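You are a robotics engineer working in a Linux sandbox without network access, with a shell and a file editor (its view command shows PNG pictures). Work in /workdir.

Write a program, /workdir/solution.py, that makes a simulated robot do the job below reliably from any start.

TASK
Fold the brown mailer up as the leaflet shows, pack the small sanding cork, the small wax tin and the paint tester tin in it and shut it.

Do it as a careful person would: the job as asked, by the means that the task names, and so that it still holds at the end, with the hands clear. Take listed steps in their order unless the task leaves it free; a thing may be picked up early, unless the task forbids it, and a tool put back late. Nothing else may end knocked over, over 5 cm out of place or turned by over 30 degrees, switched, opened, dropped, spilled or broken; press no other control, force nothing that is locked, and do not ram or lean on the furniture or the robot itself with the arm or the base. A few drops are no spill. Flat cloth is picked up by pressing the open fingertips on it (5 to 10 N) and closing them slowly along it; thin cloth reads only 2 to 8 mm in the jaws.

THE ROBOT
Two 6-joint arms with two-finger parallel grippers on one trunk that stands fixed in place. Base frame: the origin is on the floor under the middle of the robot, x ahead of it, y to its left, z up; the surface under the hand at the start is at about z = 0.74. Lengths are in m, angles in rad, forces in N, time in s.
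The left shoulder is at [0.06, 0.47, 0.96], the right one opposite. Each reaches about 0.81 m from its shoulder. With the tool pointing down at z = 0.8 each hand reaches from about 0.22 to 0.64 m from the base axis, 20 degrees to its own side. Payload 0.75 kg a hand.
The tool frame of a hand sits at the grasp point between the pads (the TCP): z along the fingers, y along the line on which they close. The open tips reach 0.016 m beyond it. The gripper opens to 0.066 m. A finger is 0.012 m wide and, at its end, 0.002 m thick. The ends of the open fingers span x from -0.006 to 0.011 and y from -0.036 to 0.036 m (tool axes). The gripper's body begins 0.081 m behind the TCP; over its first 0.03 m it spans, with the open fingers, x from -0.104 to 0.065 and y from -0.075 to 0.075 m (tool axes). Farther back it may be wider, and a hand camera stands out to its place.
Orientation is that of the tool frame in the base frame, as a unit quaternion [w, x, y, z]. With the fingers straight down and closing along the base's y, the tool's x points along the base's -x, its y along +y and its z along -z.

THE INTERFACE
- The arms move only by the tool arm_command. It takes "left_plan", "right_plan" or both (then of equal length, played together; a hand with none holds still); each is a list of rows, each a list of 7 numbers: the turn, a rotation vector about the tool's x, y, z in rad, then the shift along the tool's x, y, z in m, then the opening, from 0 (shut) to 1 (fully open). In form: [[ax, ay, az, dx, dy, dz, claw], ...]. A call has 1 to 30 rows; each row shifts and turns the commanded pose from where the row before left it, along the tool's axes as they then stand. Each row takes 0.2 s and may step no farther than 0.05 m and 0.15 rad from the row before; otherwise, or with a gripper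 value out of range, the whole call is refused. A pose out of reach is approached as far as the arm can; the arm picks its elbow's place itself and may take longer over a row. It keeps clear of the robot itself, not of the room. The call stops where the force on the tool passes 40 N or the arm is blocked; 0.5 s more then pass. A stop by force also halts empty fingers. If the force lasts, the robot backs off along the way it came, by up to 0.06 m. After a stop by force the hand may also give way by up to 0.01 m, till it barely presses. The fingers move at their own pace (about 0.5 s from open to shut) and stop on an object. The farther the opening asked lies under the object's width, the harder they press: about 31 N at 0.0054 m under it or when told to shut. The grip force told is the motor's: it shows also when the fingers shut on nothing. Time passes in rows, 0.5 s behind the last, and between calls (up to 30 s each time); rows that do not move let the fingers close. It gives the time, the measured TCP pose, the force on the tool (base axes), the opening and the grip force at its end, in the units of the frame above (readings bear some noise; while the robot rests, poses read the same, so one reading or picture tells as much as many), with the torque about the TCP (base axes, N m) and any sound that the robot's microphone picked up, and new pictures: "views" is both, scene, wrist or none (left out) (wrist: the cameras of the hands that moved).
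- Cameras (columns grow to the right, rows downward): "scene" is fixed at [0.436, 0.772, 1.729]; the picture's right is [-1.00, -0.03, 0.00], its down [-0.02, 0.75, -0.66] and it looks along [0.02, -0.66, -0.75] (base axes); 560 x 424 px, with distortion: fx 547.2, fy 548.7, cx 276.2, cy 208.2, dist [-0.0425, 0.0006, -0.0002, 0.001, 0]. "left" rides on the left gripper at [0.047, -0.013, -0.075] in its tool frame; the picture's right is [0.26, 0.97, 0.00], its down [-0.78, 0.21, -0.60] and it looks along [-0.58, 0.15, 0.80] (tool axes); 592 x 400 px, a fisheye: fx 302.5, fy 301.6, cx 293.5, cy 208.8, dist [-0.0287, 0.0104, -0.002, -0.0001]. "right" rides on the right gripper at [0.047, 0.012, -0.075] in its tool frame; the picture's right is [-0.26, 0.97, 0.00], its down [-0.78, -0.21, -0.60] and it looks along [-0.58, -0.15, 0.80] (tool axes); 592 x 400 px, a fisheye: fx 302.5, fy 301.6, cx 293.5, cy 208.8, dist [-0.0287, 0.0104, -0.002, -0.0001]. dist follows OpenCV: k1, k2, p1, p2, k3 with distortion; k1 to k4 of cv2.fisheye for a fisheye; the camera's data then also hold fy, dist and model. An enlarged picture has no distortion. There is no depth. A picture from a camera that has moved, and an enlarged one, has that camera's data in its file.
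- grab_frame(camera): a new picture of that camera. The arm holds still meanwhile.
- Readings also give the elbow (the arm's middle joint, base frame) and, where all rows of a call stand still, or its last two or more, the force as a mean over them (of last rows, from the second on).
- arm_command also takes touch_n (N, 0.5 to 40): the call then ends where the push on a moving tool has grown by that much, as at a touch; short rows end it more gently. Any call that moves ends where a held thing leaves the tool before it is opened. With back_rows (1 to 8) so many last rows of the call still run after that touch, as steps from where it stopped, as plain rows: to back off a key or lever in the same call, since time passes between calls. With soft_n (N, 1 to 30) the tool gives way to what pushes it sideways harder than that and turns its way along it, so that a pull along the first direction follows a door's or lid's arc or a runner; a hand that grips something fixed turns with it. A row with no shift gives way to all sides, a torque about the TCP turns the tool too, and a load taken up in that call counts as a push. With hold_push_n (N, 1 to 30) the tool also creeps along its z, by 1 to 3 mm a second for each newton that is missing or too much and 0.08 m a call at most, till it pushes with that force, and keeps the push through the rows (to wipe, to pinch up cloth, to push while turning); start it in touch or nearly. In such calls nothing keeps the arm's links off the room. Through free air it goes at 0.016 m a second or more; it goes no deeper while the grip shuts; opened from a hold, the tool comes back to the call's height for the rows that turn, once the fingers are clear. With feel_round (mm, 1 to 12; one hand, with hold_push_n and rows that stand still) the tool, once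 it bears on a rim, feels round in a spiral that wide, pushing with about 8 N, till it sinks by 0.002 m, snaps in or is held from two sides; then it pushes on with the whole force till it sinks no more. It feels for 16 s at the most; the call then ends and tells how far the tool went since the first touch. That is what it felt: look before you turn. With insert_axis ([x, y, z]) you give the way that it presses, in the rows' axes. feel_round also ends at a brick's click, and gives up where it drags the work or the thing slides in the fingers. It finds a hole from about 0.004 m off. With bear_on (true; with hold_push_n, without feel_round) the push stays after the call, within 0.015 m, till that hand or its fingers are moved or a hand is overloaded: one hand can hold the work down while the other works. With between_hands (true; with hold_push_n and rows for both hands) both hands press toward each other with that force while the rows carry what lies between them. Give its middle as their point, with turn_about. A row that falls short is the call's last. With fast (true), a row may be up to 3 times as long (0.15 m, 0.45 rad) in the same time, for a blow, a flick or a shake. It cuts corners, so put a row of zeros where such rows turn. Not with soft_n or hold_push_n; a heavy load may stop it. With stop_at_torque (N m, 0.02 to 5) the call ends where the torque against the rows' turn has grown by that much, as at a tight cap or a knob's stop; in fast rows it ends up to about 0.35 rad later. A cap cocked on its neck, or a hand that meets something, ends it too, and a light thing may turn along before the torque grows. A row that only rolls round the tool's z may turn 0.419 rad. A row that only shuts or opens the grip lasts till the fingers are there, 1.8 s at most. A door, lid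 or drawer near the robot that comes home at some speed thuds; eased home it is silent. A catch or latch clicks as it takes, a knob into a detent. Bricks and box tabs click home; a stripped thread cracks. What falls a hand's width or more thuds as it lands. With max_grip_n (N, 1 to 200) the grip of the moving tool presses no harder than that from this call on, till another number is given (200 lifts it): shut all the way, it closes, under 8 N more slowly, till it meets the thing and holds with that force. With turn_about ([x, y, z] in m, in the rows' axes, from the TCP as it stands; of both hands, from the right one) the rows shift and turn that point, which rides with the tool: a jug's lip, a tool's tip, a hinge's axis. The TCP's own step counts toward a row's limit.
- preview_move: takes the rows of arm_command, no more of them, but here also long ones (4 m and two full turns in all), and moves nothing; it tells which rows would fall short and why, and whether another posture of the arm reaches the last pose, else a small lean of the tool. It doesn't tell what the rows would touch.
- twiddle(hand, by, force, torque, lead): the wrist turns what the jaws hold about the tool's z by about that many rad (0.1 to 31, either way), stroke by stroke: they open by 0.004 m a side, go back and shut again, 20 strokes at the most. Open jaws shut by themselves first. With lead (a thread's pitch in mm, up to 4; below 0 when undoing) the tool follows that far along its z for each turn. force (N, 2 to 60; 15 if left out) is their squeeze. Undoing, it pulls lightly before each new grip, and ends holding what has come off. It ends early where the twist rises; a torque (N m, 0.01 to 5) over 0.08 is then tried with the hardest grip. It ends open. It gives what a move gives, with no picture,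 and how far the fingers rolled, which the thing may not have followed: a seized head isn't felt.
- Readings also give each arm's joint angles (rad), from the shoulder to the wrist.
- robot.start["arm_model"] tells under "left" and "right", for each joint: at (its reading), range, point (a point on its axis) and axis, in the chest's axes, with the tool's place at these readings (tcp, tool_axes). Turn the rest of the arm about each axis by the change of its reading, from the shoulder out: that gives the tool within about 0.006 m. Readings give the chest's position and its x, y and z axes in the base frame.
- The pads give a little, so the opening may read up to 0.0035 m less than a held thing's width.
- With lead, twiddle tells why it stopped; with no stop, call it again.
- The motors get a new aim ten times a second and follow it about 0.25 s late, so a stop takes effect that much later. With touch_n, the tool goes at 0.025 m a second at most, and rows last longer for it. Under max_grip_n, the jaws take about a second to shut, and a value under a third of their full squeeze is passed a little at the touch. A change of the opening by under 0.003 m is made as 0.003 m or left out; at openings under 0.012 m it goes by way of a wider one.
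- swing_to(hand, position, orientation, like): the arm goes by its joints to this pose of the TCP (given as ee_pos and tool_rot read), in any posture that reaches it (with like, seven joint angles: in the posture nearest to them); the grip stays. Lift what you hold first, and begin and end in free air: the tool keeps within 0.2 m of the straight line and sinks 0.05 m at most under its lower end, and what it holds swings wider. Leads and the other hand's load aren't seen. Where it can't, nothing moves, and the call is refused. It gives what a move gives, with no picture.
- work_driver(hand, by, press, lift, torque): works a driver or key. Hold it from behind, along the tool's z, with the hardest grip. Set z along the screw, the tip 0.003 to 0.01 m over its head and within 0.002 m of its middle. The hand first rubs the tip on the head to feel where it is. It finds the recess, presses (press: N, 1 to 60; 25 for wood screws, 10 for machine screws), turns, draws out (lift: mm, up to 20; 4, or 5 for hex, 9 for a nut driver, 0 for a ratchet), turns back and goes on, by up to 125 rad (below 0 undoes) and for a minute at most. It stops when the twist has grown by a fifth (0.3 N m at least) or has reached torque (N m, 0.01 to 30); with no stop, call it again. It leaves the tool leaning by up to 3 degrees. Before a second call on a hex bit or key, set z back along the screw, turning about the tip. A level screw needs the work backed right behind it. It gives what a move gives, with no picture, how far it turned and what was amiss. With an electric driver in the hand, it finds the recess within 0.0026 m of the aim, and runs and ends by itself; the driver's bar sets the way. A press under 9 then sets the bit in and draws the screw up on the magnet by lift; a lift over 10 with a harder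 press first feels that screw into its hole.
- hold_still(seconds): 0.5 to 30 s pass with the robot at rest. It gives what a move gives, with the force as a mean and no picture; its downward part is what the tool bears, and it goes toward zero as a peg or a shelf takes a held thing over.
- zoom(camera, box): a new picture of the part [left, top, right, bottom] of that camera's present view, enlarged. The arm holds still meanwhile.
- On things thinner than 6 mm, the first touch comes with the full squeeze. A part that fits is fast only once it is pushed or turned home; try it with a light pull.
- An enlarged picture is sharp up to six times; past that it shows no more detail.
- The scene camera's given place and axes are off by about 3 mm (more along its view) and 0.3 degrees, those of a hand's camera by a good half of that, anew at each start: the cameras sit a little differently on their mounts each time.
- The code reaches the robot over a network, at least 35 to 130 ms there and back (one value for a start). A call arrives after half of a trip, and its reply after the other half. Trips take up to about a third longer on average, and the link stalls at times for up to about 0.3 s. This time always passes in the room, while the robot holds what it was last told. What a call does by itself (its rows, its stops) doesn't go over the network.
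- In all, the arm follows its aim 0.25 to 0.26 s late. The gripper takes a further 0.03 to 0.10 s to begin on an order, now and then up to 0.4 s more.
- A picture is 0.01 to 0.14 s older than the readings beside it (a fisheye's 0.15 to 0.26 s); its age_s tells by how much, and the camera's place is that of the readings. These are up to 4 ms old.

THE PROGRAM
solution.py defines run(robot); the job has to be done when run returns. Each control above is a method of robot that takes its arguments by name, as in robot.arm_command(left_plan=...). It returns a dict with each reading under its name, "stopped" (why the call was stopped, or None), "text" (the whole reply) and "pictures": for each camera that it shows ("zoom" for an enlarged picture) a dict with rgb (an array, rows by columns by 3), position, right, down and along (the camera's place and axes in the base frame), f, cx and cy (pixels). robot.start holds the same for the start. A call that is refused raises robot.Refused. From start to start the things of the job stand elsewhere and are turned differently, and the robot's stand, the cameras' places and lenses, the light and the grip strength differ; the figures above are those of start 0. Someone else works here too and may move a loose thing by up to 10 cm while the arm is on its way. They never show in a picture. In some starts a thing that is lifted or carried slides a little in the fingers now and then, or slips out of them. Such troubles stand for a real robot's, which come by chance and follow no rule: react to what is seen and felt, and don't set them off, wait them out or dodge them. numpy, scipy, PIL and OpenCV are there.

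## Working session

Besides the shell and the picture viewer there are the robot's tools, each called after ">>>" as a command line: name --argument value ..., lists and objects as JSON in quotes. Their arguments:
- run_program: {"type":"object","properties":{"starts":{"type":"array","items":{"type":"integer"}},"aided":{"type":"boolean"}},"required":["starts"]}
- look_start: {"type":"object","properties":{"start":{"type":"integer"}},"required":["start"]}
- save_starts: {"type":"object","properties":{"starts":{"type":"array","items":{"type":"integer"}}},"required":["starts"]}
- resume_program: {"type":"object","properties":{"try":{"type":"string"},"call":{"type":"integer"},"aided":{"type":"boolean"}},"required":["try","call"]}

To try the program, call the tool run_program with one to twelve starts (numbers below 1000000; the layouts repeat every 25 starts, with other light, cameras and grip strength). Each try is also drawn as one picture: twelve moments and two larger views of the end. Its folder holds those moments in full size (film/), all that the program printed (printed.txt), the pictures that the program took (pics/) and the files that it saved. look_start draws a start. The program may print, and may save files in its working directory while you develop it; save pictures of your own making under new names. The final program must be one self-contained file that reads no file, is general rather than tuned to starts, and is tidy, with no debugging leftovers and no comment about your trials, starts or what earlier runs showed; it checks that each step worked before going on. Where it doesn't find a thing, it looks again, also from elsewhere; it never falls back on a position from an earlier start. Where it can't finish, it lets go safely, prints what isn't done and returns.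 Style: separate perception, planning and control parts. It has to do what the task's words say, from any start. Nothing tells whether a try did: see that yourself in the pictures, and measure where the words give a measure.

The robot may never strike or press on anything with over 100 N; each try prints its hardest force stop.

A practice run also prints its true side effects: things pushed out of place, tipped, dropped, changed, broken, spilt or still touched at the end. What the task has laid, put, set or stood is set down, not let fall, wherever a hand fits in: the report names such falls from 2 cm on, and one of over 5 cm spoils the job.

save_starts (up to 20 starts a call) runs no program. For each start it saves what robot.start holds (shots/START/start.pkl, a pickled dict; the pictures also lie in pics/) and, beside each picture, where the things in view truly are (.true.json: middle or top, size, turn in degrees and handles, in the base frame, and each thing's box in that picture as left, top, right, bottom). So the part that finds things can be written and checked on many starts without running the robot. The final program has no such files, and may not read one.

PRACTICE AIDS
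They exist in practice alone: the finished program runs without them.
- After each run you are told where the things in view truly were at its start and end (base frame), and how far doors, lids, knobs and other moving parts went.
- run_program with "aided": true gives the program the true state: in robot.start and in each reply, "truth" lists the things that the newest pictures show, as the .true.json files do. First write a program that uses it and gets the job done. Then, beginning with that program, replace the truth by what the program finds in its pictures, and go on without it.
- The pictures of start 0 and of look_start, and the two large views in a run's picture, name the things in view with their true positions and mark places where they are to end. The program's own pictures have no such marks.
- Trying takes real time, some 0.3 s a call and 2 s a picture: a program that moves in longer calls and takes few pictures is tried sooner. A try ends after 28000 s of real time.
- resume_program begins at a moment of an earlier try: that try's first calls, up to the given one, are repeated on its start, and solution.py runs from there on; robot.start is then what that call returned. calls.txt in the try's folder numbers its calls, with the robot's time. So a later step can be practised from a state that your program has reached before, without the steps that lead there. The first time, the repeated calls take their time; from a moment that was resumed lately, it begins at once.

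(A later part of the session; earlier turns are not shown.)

```bash
cd /workdir && cat src/a_geom.py src/b_model.py
```

```text
import re
from typing import NamedTuple

import cv2
import numpy as np
from scipy.ndimage import map_coordinates
from scipy.optimize import least_squares
from scipy.spatial.distance import cdist
from scipy.spatial.transform import Rotation

# ======================================================================================
# Geometry and kinematics. Lengths are in mm, joint angles in rad, other angles in degrees.
# ======================================================================================

LEFT, RIGHT = 1, -1
SIDES = (LEFT, RIGHT)
NAME = {LEFT: "left", RIGHT: "right"}
TABLE_Z = 740.0
EX, EY, EZ = np.eye(3)

UPPER_ARM = np.array([59.55, 0.0, 300.0])
FOREARM, HAND_LENGTH = 300.0, 199.8
JOINT_LOW = np.array([-3.05, -1.81, 0.04, -3.05, 0.03, -3.05])  # the wrist keeps to one side of straight
JOINT_HIGH = np.array([3.05, 1.22, 3.10, 3.05, 2.19, 3.05])
TIP = np.array([3.0, 0.0, 16.0])  # middle of the shut fingertips in the tool frame
FULL_OPENING = 66.0


def unit(v):
    v = np.asarray(v, float)
    return v / (np.linalg.norm(v, axis=-1, keepdims=True) + 1e-12)


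def sind(a):
    return np.sin(np.radians(a))


def cosd(a):
    return np.cos(np.radians(a))


def wrap(a):
    return (a + 180.0) % 360.0 - 180.0


def heading(v):
    return np.degrees(np.arctan2(v[1], v[0]))


def turn(axis, degrees):
    return cv2.Rodrigues(np.radians(degrees) * unit(axis))[0]


def rotvec(R):
    return Rotation.from_matrix(R).as_rotvec()


def pose(R=None, p=(0, 0, 0)):
    T = np.eye(4)
    if R is not None:
        T[:3, :3] = R
    T[:3, 3] = p
    return T


def inverse(T):
    return pose(T[:3, :3].T, -T[:3, :3].T @ T[:3, 3])


def apply(T, points):
    return np.asarray(points, float) @ T[:3, :3].T + T[:3, 3]


def turn_about(point, axis, degrees):
    R = turn(axis, degrees)
    return pose(R, point - R @ point)


def shifted(T, by):
    return pose(p=by) @ T


def nudge(x):
    """The pose for a small shift (mm) and turn (rad), given as six numbers."""
    return pose(cv2.Rodrigues(np.array(x[3:6], float))[0], x[:3])


def on_table(x, y, yaw):
    return pose(turn(EZ, yaw), (x, y, TABLE_Z))


def blend(A, B, s):
    """The pose a share s of the way from A to B; the fingertips go straight."""
    R = A[:3, :3] @ cv2.Rodrigues(s * rotvec(A[:3, :3].T @ B[:3, :3]))[0]
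    return pose(R, (1 - s) * apply(A, TIP) + s * apply(B, TIP) - R @ TIP)


def _rz(a):
    c, s = np.cos(a), np.sin(a)
    return np.array([[c, -s, 0], [s, c, 0], [0, 0, 1.0]])


def _ry(a):
    c, s = np.cos(a), np.sin(a)
    return np.array([[c, 0, s], [0, 1.0, 0], [-s, 0, c]])


def shoulder(side):
    return np.array([60.0, 470.0 * side, 960.0])


def _links(side, q):
    """Joint axes, a point on each, and the tool pose. Both arms use the right arm's joint signs here."""
    upper = _rz(q[0]) @ _ry(q[1])
    fore = upper @ _ry(q[2]) @ _rz(q[3])
    R = fore @ _ry(q[4]) @ _rz(q[5])
    elbow = shoulder(side) + upper @ UPPER_ARM
    wrist = elbow + FOREARM * fore[:, 2]
    axes = np.array([EZ, upper[:, 1], upper[:, 1], fore[:, 2], fore[:, 1], R[:, 2]])
    points = np.array([shoulder(side), shoulder(side), elbow, wrist, wrist, wrist])
    return axes, points, pose(R, wrist + HAND_LENGTH * R[:, 2])


def forward(side, q):
    return _links(side, q)[2]


def jacobian(side, q, point=TIP):
    """Shift of a point of the tool (first three rows) and turn of the tool, for each joint."""
    axes, points, T = _links(side, q)
    return np.hstack([np.cross(axes, apply(T, point) - points), axes]).T


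def solve_arm(side, T, margin=0.0):
    """Joint angles for a tool pose; None if it is out of reach or within `margin` of a limit."""
    w = T[:3, 3] - HAND_LENGTH * T[:3, 2] - shoulder(side)
    upper, kink = np.linalg.norm(UPPER_ARM), np.arctan2(UPPER_ARM[0], UPPER_ARM[2])
    reach = np.linalg.norm(w)
    if not 120 < reach < upper + FOREARM - 1 - 100 * margin:
        return None
    bend = np.arccos((reach**2 - upper**2 - FOREARM**2) / (2 * upper * FOREARM))
    lean = np.arctan2(np.hypot(w[0], w[1]), w[2]) - np.arctan2(FOREARM * np.sin(bend), upper + FOREARM * np.cos(bend))
    waist = np.arctan2(w[1], w[0])
    M = (_rz(waist) @ _ry(lean + bend)).T @ T[:3, :3]
    q = np.array([waist, lean - kink, bend + kink, np.arctan2(M[1, 2], M[0, 2]),
                  np.arccos(np.clip(M[2, 2], -1, 1)), np.arctan2(M[2, 1], -M[2, 0])])
    return q if np.all(q > JOINT_LOW + margin) and np.all(q < JOINT_HIGH - margin) else None


class Step(NamedTuple):
    """A waypoint of a hand: its pose, its opening, and the force (N) that its fingertips exert."""

    pose: np.ndarray
    opening: float
    push: np.ndarray = np.zeros(3)

    def placed(self, frame):
        return Step(frame @ self.pose, self.opening, frame[:3, :3] @ self.push)

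    def mirrored(self, side):
        """A step planned for the left hand, as the hand on `side` makes it."""
        S = np.diag([1.0, side, 1.0, 1.0])
        return Step(S @ self.pose @ S, self.opening, S[:3, :3] @ self.push)

    def moved(self, by):
        return Step(shifted(self.pose, by), self.opening)

    def pushing(self, push):
        return Step(self.pose, self.opening, np.asarray(push, float))

    def opened(self, opening):
        return Step(self.pose, opening, self.push)

    @property
    def lowest(self):
        """The lowest corner of the fingertips."""
        ys = self.opening / 2 + np.array([0.0, 2.0])
        corners = apply(self.pose, [(x, y, TIP[2]) for x in (-2.5, 8.5) for y in (*ys, *-ys)])
        return corners[corners[:, 2].argmin()]

    def resting_at(self, level):
        return self.moved((level - self.lowest[2]) * EZ)

    def toward(self, other, s):
        return Step(blend(self.pose, other.pose, s), (1 - s) * self.opening + s * other.opening,
                    (1 - s) * self.push + s * other.push)


class Trouble(Exception):
    """A step could not be done."""


# ======================================================================================
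# The mailer. Its frame lies on the table under the middle of the floor panel:
# x (u) runs toward the lid, y (v) to the left, z up. Panels are given as they lie flat.
# ======================================================================================

CARD = 2.7
HALF_DEPTH, HALF_WIDTH, WALL = 54.0, 88.3, 58.0
EAR_V, WALL_TOP_V, INNER_V, INNER_END_V = 85.0, 146.4, 153.2, 207.7
LID_U, TUCK_U, TUCK_END_U, WING_V = 112.0, 216.0, 266.7, 77.0
EAR_END_V, WING_END_V = 133.7, 125.3


class Panel:
    """A stiff panel on a crease. `creased` lists the polygon's sides that are creases, not cuts."""

    def __init__(self, parent, hinge, outward, polygon, creased):
        self.parent = parent
        self.hinge = np.array([*hinge, CARD / 2])
        self.outward = np.array([*outward, 0.0])
        self.axis = np.cross(self.outward, EZ)
        self.polygon = np.array(polygon, float)
        self.creased = [i % len(polygon) for i in creased]


def _both_halves(half):
    return half + [(u, -v) for u, v in half[::-1]]


def _build_panels():
    panels = {
        "floor": Panel(None, (0, 0), (1, 0), _both_halves([(-54, 88.3), (54, 88.3)]), [0, 1, 2, 3]),
        "front": Panel("floor", (-HALF_DEPTH, 0), (-1, 0),
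                       _both_halves([(-54, 85), (-112, 85), (-112, 10.5), (-104.5, 7.4), (-101.5, 0.1)]), [0, -2, -1]),
        "back": Panel("floor", (HALF_DEPTH, 0), (1, 0), _both_halves([(54, 85), (112, 85)]), [0, 1, 2, 3]),
        "lid": Panel("back", (LID_U, 0), (1, 0), _both_halves([(112, 77), (216, 77)]), [0, 1, 2, 3]),
        "tuck": Panel("lid", (TUCK_U, 0), (1, 0), _both_halves(
            [(216, 72.3), (246.7, 72.3), (254.4, 70.8), (260.8, 66.4), (265.2, 60), (266.7, 52.3)]), [-1]),
    }
    ear = [(57, 85), (57, 129.7), (61, 133.7), (93.7, 133.7), (108.2, 109.3), (109.2, 85)]
    wing = [(114, 77), (116, 87.3), (122.3, 97.3), (130.7, 107), (143, 116.7), (158, 125.3), (191.7, 125.3), (208.5, 77)]
    for s in SIDES:
        for name, parent, polygon, creased in (
            ("front ear", "front", [(-u, v) for u, v in ear], [-1]),
            ("back ear", "back", ear, [-1]),
            ("outer", "floor", [(-55, 88.3), (-55, 146.4), (55, 146.4), (55, 88.3)], [1, 3]),
            ("top", ("outer", s), [(-51, 146.4), (-51, 153.2), (51, 153.2), (51, 146.4)], [1, 3]),
            ("inner", ("top", s), [(-50.7, 153.2), (-48, 207.7), (48, 207.7), (50.7, 153.2)], [3]),
            ("wing", "lid", wing, [-1]),
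        ):
            panels[name, s] = Panel(parent, (0, s * polygon[0][1]), (0, s), [(u, s * v) for u, v in polygon], creased)
    return panels


PANELS = _build_panels()
BACK, FRONT = 1, -1
WALL_AT = {BACK: "back", FRONT: "front"}
EAR_AT = {BACK: "back ear", FRONT: "front ear"}


class Mailer:
    """Where the mailer lies and how far each crease is folded."""

    def __init__(self, frame, folds=None):
        self.frame = frame
        self.folds = {name: 0.0 for name in PANELS} | (folds or {})

    def folded(self, folds):
        return Mailer(self.frame, self.folds | folds)

    def placement(self, name):
        """Takes a point of a panel from the flat blank to the mailer's frame."""
        panel = PANELS[name]
        if panel.parent is None:
            return np.eye(4)
        return self.placement(panel.parent) @ turn_about(panel.hinge, panel.axis, self.folds[name])


class Thing(NamedTuple):
    """A thing to pack. Its frame lies under its middle; the jaws close along its y, across `width`."""

    name: str
    length: float
    width: float
    height: float
    is_round: bool

    @property
    def radius(self):
        return self.width / 2 if self.is_round else np.hypot(self.length, self.width) / 2


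PAINT = Thing("paint tester tin", 44.0, 44.0, 26.0, True)
CORK = Thing("sanding cork", 68.0, 44.0, 19.0, False)
WAX = Thing("wax tin", 50.0, 50.0, 20.0, True)
THINGS = (PAINT, CORK, WAX)
```

```bash
cd /workdir && cat src/c_percept.py src/d_plan.py
```

```text
# ======================================================================================
# Perception
# ======================================================================================


class View:
    """A picture with its camera. `frame` has the columns right, down, along and position."""

    def __init__(self, picture, frame=None):
        self.rgb = np.asarray(picture["rgb"])
        self.focal = np.array([picture["f"], picture.get("fy", picture["f"])])
        self.centre = np.array([picture["cx"], picture["cy"]])
        self.model, self.dist = picture.get("model"), picture.get("dist")
        self.frame = frame if frame is not None else self.reported_frame(picture)

    @staticmethod
    def reported_frame(picture):
        R = Rotation.from_matrix(np.stack([picture[k] for k in ("right", "down", "along")], 1)).as_matrix()
        return pose(R, 1000 * np.asarray(picture["position"]))

    def project(self, points, frame=None):
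        x, y, z = np.moveaxis(apply(inverse(self.frame if frame is None else frame), points), -1, 0)
        if self.model == "fisheye":
            r = np.hypot(x, y) + 1e-9
            angle = np.minimum(np.arctan2(r, z), 1.6)
            scale = angle * np.polyval([*self.dist[::-1], 1], angle**2) / r
            x, y = x * scale, y * scale
        else:
            x, y = x / np.maximum(z, 1), y / np.maximum(z, 1)
            if self.dist is not None:
                k1, k2, p1, p2, k3 = self.dist
                r2 = np.minimum(x * x + y * y, 2)
                gain = 1 + k1 * r2 + k2 * r2**2 + k3 * r2**3
                x, y = (x * gain + 2 * p1 * x * y + p2 * (r2 + 2 * x * x),
                        y * gain + p1 * (r2 + 2 * y * y) + 2 * p2 * x * y)
        return np.stack([x, y], -1) * self.focal + self.centre


def sample(image, pixels):
    return map_coordinates(image, [pixels[..., 1], pixels[..., 0]], order=1, cval=0.0)


# ======================================================================================
# Planning. Strokes are lists of steps for the left hand in the mailer's frame; the right hand
# mirrors them. `end` is BACK or FRONT.
# ======================================================================================

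WIDE = 62.0
SKIN = CARD / 2 + 1.0  # from the middle of the card to the middle of a fingertip that touches it
NEAR_BENCH = on_table(305, 0, 0)  # where both hands can work on the mailer while its lid lies flat
BENCH = on_table(428, 0, 0)  # and once the lid is up


def hand(point, tilt, roll, opening=0.0, jaw=0):
    """The step that puts a fingertip (`jaw` +1 or -1), or the middle between both, at `point`.

    The hand leans outward by `tilt`. At `roll` 0 the jaw +1 lies toward the lid and the hand's camera
    outward; at 90 that jaw lies outward and the camera toward the front.
    """
    upright = np.array([[0, 1.0, 0], [1, 0, 0], [0, 0, -1]])
    R = turn(EX, -tilt) @ turn(EZ, roll) @ upright
    return Step(pose(R, point - R @ (TIP + jaw * (opening / 2 + 1) * EY)), opening)


def pinch(folds, name, point, toward, face=1, opening=0.0, jaw=0):
    """Jaws round a panel, the fingertips at its `point` and pointing `toward` a heading, both as it lay flat.

    With `face` 1 the jaw +1 is on the panel's outside. With a `jaw` given, that one touches the panel.
    """
    z, y = np.array([cosd(toward), sind(toward), 0]), -face * EZ
    R = np.stack([np.cross(y, z), y, z], 1)
    touching = TIP + jaw * max(opening - CARD, 0) / 2 * EY
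    return Step(Mailer(None, folds).placement(name) @ pose(R, [*point, CARD / 2] - R @ touching), opening)


def backed_off(step, distance):
    return step.moved(-distance * step.pose[:3, 2])


# ---- looking


def aimed(tips, target, roll):
    """Open jaws at `tips`, with the hand's camera looking past them at `target` (base frame)."""
    ray = unit(np.subtract(target, tips))
    R = turn(EZ, heading(ray) + 90) @ hand(np.zeros(3), np.degrees(np.arccos(-ray[2])), roll).pose[:3, :3] @ turn(EY, 18)
    return Step(pose(R, tips - R @ TIP), FULL_OPENING)


def lookout():
    return aimed(apply(BENCH, [-30, 195, 200]), apply(BENCH, [-5, 0, 35]), 0)


def calibration_views(target, extra_height):
    """Looks at one place from postures that differ in every joint."""
    views = (((430, 230, 100), 0), ((440, 120, 130), -85), ((370, 30, 150), -40), ((290, 60, 140), 30), ((330, 190, 110), 85))
    return [aimed(np.add(tips, (0, 0, TABLE_Z + extra_height)), target, roll) for tips, roll in views]


# ---- holding and moving the mailer


def floor_hold():
    return hand([-16, 56, 0], 53, 0, 36).resting_at(CARD).pushing(-20 * EZ)


def flap_hold():
    return hand([0, 140, 0], 45, 0, 60).resting_at(CARD).pushing(-14 * EZ)


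def rim_hold():
    """Both fingertips on top of a finished side wall, clear of the way of the lid's wing."""
    step = hand([-10, 0, 0], 52, 0, 50).resting_at(WALL + CARD)
    return step.moved((HALF_WIDTH - 2.8 - step.lowest[1]) * EY).pushing([0, -3, -15])


def front_hold(wall):
    return pinch({"front": wall}, "front", (-88, 35), -32, -1)


def drag(frame, target):
    """For each hand that takes part, steps (base frame) that drag the mailer toward `target`; and where it gets to."""
    yaw = heading(frame[:3, 0])
    spin = np.clip(wrap(heading(target[:3, 0]) - yaw), -50, 50)
    middle, spread = ([0, 0, 0], 135) if abs(spin) < 15 else ([45, 0, 0], 70)
    start, end = apply(frame, middle), apply(target, middle)

    def fingers(side, share, spread):
        point = start + share * (end - start) + turn(EZ, (share - 0.7) * spin) @ (side * spread * EY)
        return hand(point * [1, side, 1], 45, 0, 20).mirrored(side).resting_at(TABLE_Z + CARD)

    shares = np.linspace(0, 1, 5)
    paths = {side: [fingers(side, share, spread) for share in shares] for side in SIDES}
    if not all(reaches(side, path) for side, path in paths.items()):
        side = LEFT if start[1] > 0 else RIGHT
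        paths, spin = {side: [fingers(side, share, 0) for share in shares]}, 0
    return paths, shifted(turn_about(start, EZ, spin) @ frame, end - start)


def reaches(side, steps):
    """Whether an arm can go through these steps (base frame) without a twirl of its wrist."""
    joints = [solve_arm(side, step.pose, 0.1) for step in steps]
    return all(q is not None and q[4] > 0.25 for q in joints) and np.abs(np.diff(joints, axis=0)).max() < 1.5


# ---- lifting flaps off the table


def at_edge(point, tilt=5.0):
    return hand(point, tilt, 90, WIDE, 1)


def nip_arc(start, radius, top, force):
    """A fingertip that presses against a flap's cut edge carries it up by friction."""
    return [at_edge(start + radius * np.array([0, cosd(a) - 1, sind(a)]), 5 - a / 4)
            .pushing([0, -force * cosd(a), -force * sind(a)]) for a in np.linspace(0, top, 5)[1:]]


# ---- front and back wall


def ear_held_low(end, wall, ear=50.0, opening=0.0):
    name = EAR_AT[end], LEFT
    return pinch({WALL_AT[end]: wall, name: ear}, name, (end * 92, 94), -118 if end == BACK else -70, 1, opening, 1)


def under_ear(end):
    """The outer jaw slides under a raised ear as a wedge, and the jaws shut on it."""
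    slide = [hand([end * u, v, z], 58, 90, WIDE, 1) for u, v, z in ((82, 146, 12), (82, 141, 3), (84, 124, 3), (90, 102, 5))]
    return slide + [ear_held_low(end, 0, 45, WIDE)] + [ear_held_low(end, 0, 50, w) for w in (50, 40, 30, 20, 10, 0, 0)]


def wall_raised(end, angles):
    return [ear_held_low(end, a, np.interp(a, [0, 60, 80], [50, 40, 30] if end == BACK else [50, 48, 48])) for a in angles]


def wall_led(end, wall, ear=None):
    """A grip on an ear by which its wall can be bent right over: the ear is turned so that the hand stays aloft."""
    name = EAR_AT[end], LEFT
    if ear is None:
        ear = np.interp(wall, [60, 80, 105, 135], [25, 12, -15, -20])
    return pinch({WALL_AT[end]: wall, name: ear}, name, (end * 90, 106), -90 - end * 38, -end)


# ---- ears, wings and tuck flap


class Flap(NamedTuple):
    """How a free flap is gripped to turn it, and how the jaws come at it to crimp its crease."""

    grip: tuple
    toward: float
    face: int
    crimp_toward: float = 0.0
    crimp_radius: float = 0.0
    crimp_force: float = 0.0


FLAPS = {
    ("back ear", LEFT): Flap((88, 108), -140, 1, -120, 24, 1.5),
    ("front ear", LEFT): Flap((-88, 108), -16, -1, -60, 24, 1.5),
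    ("wing", LEFT): Flap((167, 106), -150, 1, -120, 34, 2.5),
    "tuck": Flap((246, 57), -105, -1),
}


def flap_held(folds, name, angle):
    flap = FLAPS[name]
    return pinch(folds | {name: angle}, name, flap.grip, flap.toward, flap.face)


def crimp(folds, name):
    """One jaw sweeps a flap round from behind; then both press it down on the panel that bears it."""
    panel, flap = PANELS[name], FLAPS[name]
    foot, radius = panel.hinge + flap.grip[0] * EX, flap.crimp_radius

    def sweep(angle, room):
        opening = radius * sind(angle if angle > 130 else min(angle, 90)) + room
        point = foot + (radius * cosd(angle) + SKIN * sind(angle)) * panel.outward
        step = pinch({}, "floor", point[:2], flap.crimp_toward, flap.face, opening)
        step = step.moved((radius * sind(angle) - SKIN * cosd(angle) - opening / 2 - 1) * EZ)
        push = -flap.crimp_force * np.clip((angle - folds[name]) / 50, 0, 1) * panel.outward
        return step.pushing(push).placed(Mailer(None, folds).placement(panel.parent))

    angles = np.linspace(min(folds[name] - 30, 60), 120, 6)
    return [sweep(angle, 12) for angle in angles] + [sweep(140, 8), sweep(157, 5.5), sweep(172, 4.5)]


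# ---- side walls


def on_inner(outer, top, inner):
    """Where (v, z) a fingertip touches the outside of the inner wall."""
    mailer = Mailer(None, {("outer", LEFT): outer, ("top", LEFT): top, ("inner", LEFT): inner})
    return apply(mailer.placement(("inner", LEFT)), [0, INNER_V + 20, -1])[1:]


def side_raised():
    """The outer jaw slides under the inner wall, raises the side and lays the inner wall level."""

    def outer_jaw(place, lean):
        point = np.array([-15.0, *place])
        return hand(point, 58 - lean / 3, 90, WIDE, 1).placed(turn_about(point, EY, -lean))

    slide = [outer_jaw(place, 0) for place in ((222, 12), (217, 3), (195, 3), (172, 4))]
    return slide + [outer_jaw(on_inner(*folds), folds[0] / 9) for folds in (
        (10, 12, 12), (30, 10, 10), (50, 10, 10), (70, 12, 12), (90, 16, 14), (91, 32, 18), (91, 48, 22), (91, 62, 26))]


def astride(place, tilt, opening, jaw):
    """The jaws on either side of a side wall, with the inner (+1) or outer (-1) fingertip at `place` (v, z)."""
    point = np.array([-18.0, *place])
    return hand(point, tilt, -90, opening, jaw).placed(turn_about(point, EY, -7))


def side_pinched(height, opening):
    return astride((HALF_WIDTH + SKIN, height), 0, opening, -1)


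def side_rolled():
    """The inner jaw tips the inner wall into the box; then the jaws go down wide and gather the side at its foot."""
    tipping = [astride(on_inner(*folds), 12, WIDE, 1)
               for folds in ((40, 15, 5), (65, 25, 10), (88, 40, 20), (88, 62, 28), (86, 72, 40))]
    closing = [astride(on_inner(88, 72, 40), 12, w, 1) for w in (50, 40)]
    sinking = [astride((HALF_WIDTH + SKIN + 1, z), tilt, w, -1)
               for z, tilt, w in ((48, 10, 29), (42, 6, 26), (34, 2, 26), (24, 0, 30), (18, 0, 33), (10, 0, 35))]
    return tipping + closing + sinking + [side_pinched(10, w) for w in (29, 23, 17, 9.5)]


def tabs_seated():
    """The jaws ease off and rise, close lightly, and rub the inner wall down till its tabs drop into their slots."""
    low, high = side_pinched(10, 9.5), side_pinched(15, 9.5)
    return [low.opened(14), high.opened(14), high.opened(14)], [high] * 4 + [side_pinched(2, 9.5)]


# ---- lid


def lid_led(lid, tuck, reach=30.0):
    """One fingertip on the outside of the lid and one on that of the tuck flap, `reach` from their crease."""
    mailer = Mailer(None, {"back": 90, "lid": lid, "tuck": tuck})
    on_lid = apply(mailer.placement("lid"), [TUCK_U - 20, 0, -0.5])
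    on_tuck = apply(mailer.placement("tuck"), [TUCK_U + reach, 0, -0.5])
    lean = np.interp(lid, [0, 60], [62, 5])
    y = unit(on_lid - on_tuck)
    z = cosd(lean) * np.cross(EY, y) - sind(lean) * EY
    R = np.stack([np.cross(y, z), y, z], 1)
    return Step(pose(R, (on_lid + on_tuck) / 2 - R @ (TIP + 5 * EX)), np.linalg.norm(on_lid - on_tuck))


def lid_pressed(lid, opening=0.0):
    point = apply(Mailer(None, {"back": 90, "lid": lid}).placement("lid"), [TUCK_U - 18, 0, -1])
    return hand(point, 5, 0, opening, 1)


def lid_tucked(lid, tuck):
    """Brings the lid down while it curls the tuck flap in, until that is behind the front wall."""
    stages = [(20, 58), (32, 78), (42, 98), (50, 114), (62, 116), (68, 112, 26), (73, 108, 22)]
    return ([lid_led(lid, tuck - 10, 25)] + [lid_led(max(a, lid), max(b, tuck), *reach) for a, b, *reach in stages]
            + [lid_led(74, 60, 20), lid_pressed(76, 20)])


# ---- things


class Berth(NamedTuple):
    """Where a thing is set down in the box, how the hand leans meanwhile, and how far it is then pushed outward."""

    u: float
    v: float
    yaw: float
    tilt: float
    outward: float


BERTHS = {PAINT: Berth(-12, 28, 0, 12, 24), CORK: Berth(2, -28, 0, 16, 24), WAX: Berth(22, 10, -20, 27, 0)}
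PARKING = [on_table(x, y, 50) for x in range(290, 451, 20) for y in range(395, 516, 20)]
HANDOVER = [on_table(x, y, 40) for x in range(310, 411, 20) for y in range(20, 141, 20)]


def at_thing(place, tilt, opening=0.0):
    """Jaws round a thing whose frame is `place`; the hand leans back from its x by `tilt`."""
    R = turn(EY, -tilt) @ turn(EX, 180)
    return Step(place @ pose(R, -R @ TIP), opening).resting_at(place[2, 3] + 6)


def in_the_way(place):
    """Whether a thing lies where the blank or the hands will pass while the mailer is folded."""
    return place[1, 3] < 370


def grasp_for(thing, place, sides, tilts):
    """The first hand of `sides` that can take a thing: that side, the thing's frame as it is gripped, and the tilt."""
    turns = range(-180, 180, 15) if thing.is_round else [flip + slack for flip in (0, 180) for slack in (0, -12, 12, -24, 24)]
    for side in sides:
        options = []
        for tilt in tilts:
            for angle in turns:
                frame = place @ pose(turn(EZ, angle))
                step = at_thing(frame, tilt)
                if reaches(side, [backed_off(step, 60), step, step.moved(40 * EZ)]):
                    askew = 0 if thing.is_round else abs(sind(angle))
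                    options.append((abs(tilt) / 15 + 15 * askew, frame, tilt))
        if options:
            return side, options
    return None, []


def crowding(frame, others):
    """How near the open fingers at `frame` would come to the `others` (thing, place)."""
    fingers = apply(frame, [[0, 40, 0], [0, -40, 0]])
    return sum(max(0.0, thing.radius + 22 - cdist(fingers, [place[:3, 3]]).min()) for thing, place in others)


def pushed_out(step, thing, berth):
    """The inner finger pushes a thing toward the side wall, while the hand leans away from that wall."""
    sign = np.sign(berth.v)
    inner_tip = apply(step.pose, TIP) - sign * step.opening / 2 * EY
    return step.placed(turn_about(inner_tip, EX, sign * berth.outward * 0.75)).moved(sign * berth.outward * EY)
```

```bash
cd /workdir && cat src/d_room.py src/e_control.py src/f_job.py
```

```text
# ---- finding a way through free air


def _hand_spheres():
    """Spheres (x, y, z, radius) that cover the hand, and for each the jaw that it rides on."""
    finger = [(3, 1.5, 13, 4.5), (2, 3.5, 4, 7), (1, 7, -8, 10), (-1, 11, -22, 14),
              (-9, 14, -40, 13), (9, 14, -40, 13), (-14, 16, -62, 15), (14, 16, -62, 15)]
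    spheres = [(x, jaw * y, z, r, jaw) for jaw in (1, -1) for x, y, z, r in finger]
    spheres += [(0, y, -88, 22, 0) for y in range(-60, 61, 24)] + [(0, 0, z, 36, 0) for z in (-120, -155, -195)]
    spheres += [(52, y, -81, 17, 0) for y in (-12, 12)] + [(-90, 0, -118, 35, 0), (-45, 0, -112, 18, 0)]
    return np.array(spheres, float)


HAND_SPHERES = _hand_spheres()
FOREARM_SPHERES = np.array([60.0, 120.0, 180.0, 240.0])
ARM_RADII = np.r_[HAND_SPHERES[:, 3], np.full(len(FOREARM_SPHERES), 40.0)]


def arm_spheres(side, q, opening):
    axes, points, T = _links(side, q)
    centres = HAND_SPHERES[:, :3] + np.outer(HAND_SPHERES[:, 4], opening / 2 * EY)
    return np.vstack([apply(T, centres), points[3] - np.outer(FOREARM_SPHERES, axes[3])])


def block(frame, low, high):
    """An obstacle: the pose of its middle and its half sizes."""
    low, high = np.array(low, float), np.array(high, float)
    return frame @ pose(p=(low + high) / 2), (high - low) / 2


def mailer_blocks(mailer):
    return [block(mailer.frame @ mailer.placement(name), [*panel.polygon.min(0), 0], [*panel.polygon.max(0), CARD])
            for name, panel in PANELS.items()]


FIXED_BLOCKS = [block(np.eye(4), (-500, -1500, 0), (1500, 1500, TABLE_Z)), block(np.eye(4), (-200, -700, 770), (195, 700, 848))]


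class Room:
    """What one arm has to keep clear of."""

    def __init__(self, side, opening, blocks, other_arm):
        self.side, self.opening, self.other_arm = side, opening, other_arm
        self.into = np.array([inverse(frame) for frame, _ in FIXED_BLOCKS + blocks])
        self.half = np.array([half for _, half in FIXED_BLOCKS + blocks])

    def gaps(self, way):
        centres = np.array([arm_spheres(self.side, q, self.opening) for q in way])
        local = (centres.reshape(-1, 3) @ self.into[:, :3, :3].reshape(-1, 3).T).reshape(*centres.shape[:2], -1, 3)
        beyond = np.maximum(np.abs(local + self.into[:, :3, 3]) - self.half, 0)
        to_blocks = np.sqrt((beyond**2).sum(3).min(2))
        to_arm = (cdist(centres.reshape(-1, 3), self.other_arm) - ARM_RADII).min(1).reshape(to_blocks.shape)
        return (np.minimum(to_blocks, to_arm) - ARM_RADII).min(1)

    def way(self, start, goal, wanted=20.0):
        """Joint angles, row by row, from `start` to `goal`: a short way that keeps its distance."""
        end_gaps = self.gaps([start, goal])

        def judge(vias):
            way = joint_rows([start, *vias, goal])
            rows = np.arange(len(way))
            due = np.minimum(wanted, np.minimum(end_gaps[0] + 3 * rows, end_gaps[1] + 3 * rows[::-1]))
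            gaps = self.gaps(way)
            lack = np.maximum(due - gaps, 0)
            return len(way) + (lack**2).sum() / 10, lack.max(), gaps.min(), vias

        best = judge([])
        rng = np.random.default_rng(0)
        for attempt in range(400):
            if best[1] < 4 and (attempt == 0 or attempt > 80):
                break
            if attempt % 2 and len(best[3]):
                vias = best[3] + rng.normal(0, 0.06, (2, 6))
            else:
                vias = np.linspace(start, goal, 6)[[1, 4]] + rng.normal(0, 0.2, (2, 6)) - [0, 0.15, 0, 0, 0, 0]
            best = min(best, judge(np.clip(vias, TRAVEL_LOW, TRAVEL_HIGH)), key=lambda verdict: verdict[0])
        if best[2] < min(0.0, end_gaps.min() - 3):
            raise Trouble(f"there is no free way for the {NAME[self.side]} hand")
        return joint_rows([start, *best[3], goal])


TRAVEL_LOW, TRAVEL_HIGH = JOINT_LOW + [0.1, 0.1, 0.4, 0.1, 0.3, 0.1], JOINT_HIGH - 0.1


def joint_rows(corners):
    rows = [corners[0]]
    for a, b in zip(corners, corners[1:]):
        rows += list(np.linspace(a, b, 2 + int((np.abs(b - a) * [18, 18, 14, 8, 9, 7]).max()))[1:])
    return np.array(rows)


# ======================================================================================
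# Control
# ======================================================================================


class Servo:
    """How far a command must lead the soft, sticky joints. A Kalman filter refines it in free air.

    The state: the error of the reckoned command pose, then for each joint a factor on its friction,
    a factor on its sag, and a drifting remainder.
    """

    FRICTION = np.array([2.0, 1.3, 3.0, 2.0, 4.0, 2.0]) / 1000
    FRICTION_PER_LEVER = np.array([0.0, 2.75, 1.3, 3.0, 3.0, 0.0]) / 1e5
    SAG_PER_LEVER = np.array([0.0, 4.35, 2.4, 8.0, 8.0, 0.0]) / 1e5
    STIFFNESS = np.array([70.0, 300.0, 250.0, 20.0, 100.0, 10.0]) * 1000  # N mm per rad
    NOISE = np.repeat([0.7, 0.004], 3)
    DRIFT = np.repeat([0.0, 0.0, 0.0, 0.0004], 6)

    def __init__(self, side, q):
        self.side = side
        self.factors = np.repeat([1.0, 1.0, 0.0], 6)
        self.covariance = np.diag(np.repeat([0.0, 0.2, 0.2, 0.001], 6) ** 2)
        self.restart(q)

    def restart(self, q):
        """Takes the pose at `q` as a rough guess of the robot's present command."""
        self.aim, self.sense, self.strain = q, np.zeros(6), np.zeros(6)
        self.command = forward(self.side, q)
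        self.anchor = self.command[:3, 3]
        self.covariance[:6], self.covariance[:, :6] = 0.0, 0.0
        self.covariance[:6, :6] = np.diag(np.repeat([6.0, 0.025], 3) ** 2)

    def _lead_terms(self):
        lever = jacobian(self.side, self.aim, [0, 0, -130])[2]
        friction = self.sense * (self.FRICTION + self.FRICTION_PER_LEVER * np.abs(lever))
        return np.hstack([np.diag(friction), np.diag(self.SAG_PER_LEVER * lever), np.eye(6)])

    def command_for(self, aim, push):
        strain = jacobian(self.side, aim)[:3].T @ push / self.STIFFNESS
        self.sense = np.clip(self.sense + (aim - self.aim + 0.15 * (strain - self.strain)) / 0.0006, -1, 1)
        self.aim, self.strain = aim, strain
        return forward(self.side, aim + self._lead_terms() @ self.factors + strain)

    def learn(self, q):
        """Takes in where the joints came to rest after a move through free air."""
        J = jacobian(self.side, q)
        spread = np.eye(6)
        spread[:3, 3:] = np.cross(np.eye(3), apply(self.command, TIP) - self.anchor).T
        H = np.hstack([spread, -J @ self._lead_terms()])
        P = self.covariance + np.diag(self.DRIFT**2)
        S = H @ P @ H.T + np.diag(self.NOISE**2)
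        surprise = J @ (q - self.aim)
        if surprise @ np.linalg.solve(S, surprise) > 60:
            self.covariance = P + np.diag((3 * self.DRIFT) ** 2)
            return
        gain = np.linalg.solve(S, H @ P).T
        change = gain @ surprise
        self.covariance = P - gain @ S @ gain.T
        self.factors += change[6:]
        self.command = shifted(nudge(change) @ shifted(self.command, -self.anchor), self.anchor)


class Arm:
    """One arm: its readings, its calibration and the step that it was last sent to."""

    def __init__(self, side, reply):
        self.side = side
        self.offsets = np.zeros(6)
        self.read(reply)
        self.servo = Servo(side, self.q)
        self.opening, self.push = self.width, np.zeros(3)

    def read(self, reply):
        name, s = NAME[self.side], -self.side
        q = np.array(reply[name + "_joint angles"])[[0, 1, 3, 4, 5, 6]] * [s, 1, 1, s, 1, s]
        missing = 1000 * np.array(reply[name + "_ee_pos"]) - forward(self.side, q)[:3, 3]
        self.q = q + np.linalg.pinv(jacobian(self.side, q, np.zeros(3))[:3]) @ missing
        self.width = 1000 * reply[name + "_width"]
        self.force = np.array(reply[name + "_ft_force"])

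    @property
    def pose(self):
        return forward(self.side, self.q + self.offsets)

    @property
    def goal(self):
        return Step(forward(self.side, self.servo.aim + self.offsets), self.opening, self.push)

    @property
    def spheres(self):
        return arm_spheres(self.side, self.q + self.offsets, self.width)

    @property
    def miss(self):
        """From where the fingertips were sent to where they are."""
        return apply(self.pose, TIP) - apply(self.goal.pose, TIP)

    def joints_for(self, T):
        q = solve_arm(self.side, T)
        if q is None:
            raise Trouble(f"the {NAME[self.side]} hand cannot reach {np.round(T[:3, 3])}")
        return q

    def command_for(self, step):
        self.opening, self.push = step.opening, step.push
        return self.servo.command_for(self.joints_for(step.pose) - self.offsets, step.push)

    def row_to(self, command):
        change = inverse(self.servo.command) @ command
        self.servo.command = command
        claw = np.clip(self.opening / FULL_OPENING, 0, 1)
        return [float(x) for x in (*rotvec(change[:3, :3]), *change[:3, 3] / 1000, claw)]

    def stopped(self):
        """A stop leaves the arm at rest where it is, under a command that has to be guessed anew."""
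        self.servo.restart(self.q)
        self.servo.command = self.servo.command_for(self.q, np.zeros(3))
        self.push = np.zeros(3)


def rows_between(A, B, speed, turn_speed=0.13):
    way = np.linalg.norm(apply(B, TIP) - apply(A, TIP))
    angle = np.linalg.norm(rotvec(A[:3, :3].T @ B[:3, :3]))
    return max(1, int(np.ceil(max(way / speed, angle / turn_speed))))


class Rig:
    """Moves the hands along true poses, given in the base frame."""

    def __init__(self, robot):
        self.robot = robot
        self.arms = {side: Arm(side, robot.start) for side in SIDES}
        self.clicks = 0

    def move(self, side, steps, speed=12.0, free=False, carrying=False):
        self.follow({side: steps}, speed, free, carrying)

    def follow(self, paths, speed=12.0, free=False, carrying=False):
        """Takes each hand in `paths` straight from step to step, all in time; `speed` is in mm a row.

        `free` says that the hands touch nothing at the end.
        """
        dense = {side: [self.arms[side].goal] for side in paths}
        for steps in zip(*paths.values()):
            legs = [(dense[side][-1], step) for side, step in zip(paths, steps)]
            rows = max(rows_between(a.pose, b.pose, speed) for a, b in legs)
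            for side, (a, b) in zip(paths, legs):
                dense[side] += [a.toward(b, (i + 1) / rows) for i in range(rows)]
        self._play({side: steps[1:] for side, steps in dense.items()}, free, carrying)

    def travel(self, side, step, blocks, carrying=False):
        """Takes a hand through free air to its step, round the `blocks` and the other arm."""
        arm, other = self.arms[side], self.arms[-side]
        if np.allclose(step.pose, arm.goal.pose, atol=1e-3) and step.opening == arm.opening:
            return
        room = Room(side, max(step.opening, arm.width), blocks, other.spheres)
        way = room.way(arm.servo.aim + arm.offsets, arm.joints_for(step.pose))
        self._play({side: [Step(forward(side, q), step.opening) for q in way[1:]]}, True, carrying)

    def wait(self, seconds):
        self._read(self.robot.hold_still(seconds=seconds))

    def picture(self, camera):
        return self.robot.grab_frame(camera=camera)["pictures"][camera]

    def _play(self, paths, free, carrying):
        arms = [self.arms[side] for side in paths]
        for arm in arms:
            for step in paths[arm.side]:
                arm.joints_for(step.pose)
        plans, step_of_row = {arm.side: [] for arm in arms}, []
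        for number, steps in enumerate(zip(*paths.values())):
            legs = [(arm.servo.command, arm.command_for(step)) for arm, step in zip(arms, steps)]
            rows = max(rows_between(A, B, 45.0, 0.148) for A, B in legs)
            step_of_row += [number] * rows
            for arm, (A, B) in zip(arms, legs):
                plans[arm.side] += [arm.row_to(blend(A, B, (i + 1) / rows)) for i in range(rows)]
        for first in range(0, len(step_of_row), 30):
            reply = self.robot.arm_command(**{NAME[side] + "_plan": plan[first:first + 30] for side, plan in plans.items()})
            self._read(reply)
            why = reply["stopped"] or ("from this posture" in reply["text"] and "the arm could not follow")
            if why:
                rest = {side: [arm.goal] * (step_of_row[-1] + 1) for side, arm in self.arms.items()} | paths
                for arm in self.arms.values():
                    arm.stopped()
                # Card that slides through loose jaws is reported as a lost load, too.
                if "left the tool" not in why or carrying:
                    raise Trouble(why)
                reached = step_of_row[first + int(re.search(r"row (\d+)", why)[1]) - 1]
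                return self._play({side: steps[reached:] for side, steps in rest.items()}, False, carrying)
        if free and "out of reach" not in reply["text"]:
            for arm in arms:
                arm.servo.learn(arm.q)

    def _read(self, reply):
        self.clicks += str(reply.get("heard")).count("click")
        for arm in self.arms.values():
            arm.read(reply)


# ======================================================================================
# The job
# ======================================================================================


class Job:
    def __init__(self, robot):
        self.rig = Rig(robot)
        self.mailer = None

    # ---- moving in the mailer's frame

    def in_base(self, side, step):
        return step.mirrored(side).placed(self.mailer.frame)

    def now(self, side):
        """Where a hand is, as a step for the left hand."""
        arm = self.rig.arms[side]
        return Step(inverse(self.mailer.frame) @ arm.pose, arm.opening).mirrored(side)

    def do(self, side, steps, speed=12.0, free=False, **options):
        self.rig.move(side, [self.in_base(side, step) for step in steps], speed, free, **options)

    def travel(self, side, step):
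        self.rig.travel(side, self.in_base(side, step), mailer_blocks(self.mailer) + self.other_blocks())

    def approach(self, side, step, distance=70.0):
        self.travel(side, backed_off(step, distance).moved(distance / 3 * EZ))
        self.do(side, [backed_off(step, distance / 2), step], 25, free=True)

    def withdraw(self, side, distance=70.0):
        step = self.now(side)
        self.do(side, [backed_off(step, distance / 2), backed_off(step, distance).moved(distance / 3 * EZ)], 25, free=True)

    def stand_by(self, *sides):
        for side in sides:
            self.travel(side, standby())

    def press(self, side, step, force=15.0):
        """Sets the fingertips down and leaves them pressing."""
        self.approach(side, step.moved(10 * EZ))
        self.do(side, [step.moved(EZ), step.pushing(-6 * EZ)], 5)
        step = step.resting_at(self.now(side).lowest[2]).pushing(-force * EZ)
        self.do(side, [step])
        return step

    # ---- folding

    def nip(self, side, u, edge_v, radius, top, force=7.0):
        outside = at_edge(np.array([u, edge_v + 5, 0]))
        level = (self.press(side, outside, 1.0).pose - outside.pose)[2, 3]
        start = np.array([u, edge_v + 1, level])
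        butting = at_edge(start)
        self.do(side, [butting.pushing([0, -2.5, -1]), butting.pushing([0, -3, -8]), butting.pushing([0, -force, -6])], 1.5)
        start += (self.now(side).pose - butting.pose)[:3, 3] * [0, 1, 1]
        self.do(side, nip_arc(start, radius, top, force), 14)
        self.do(side, [self.now(side).moved([0, 15, 10])])
```

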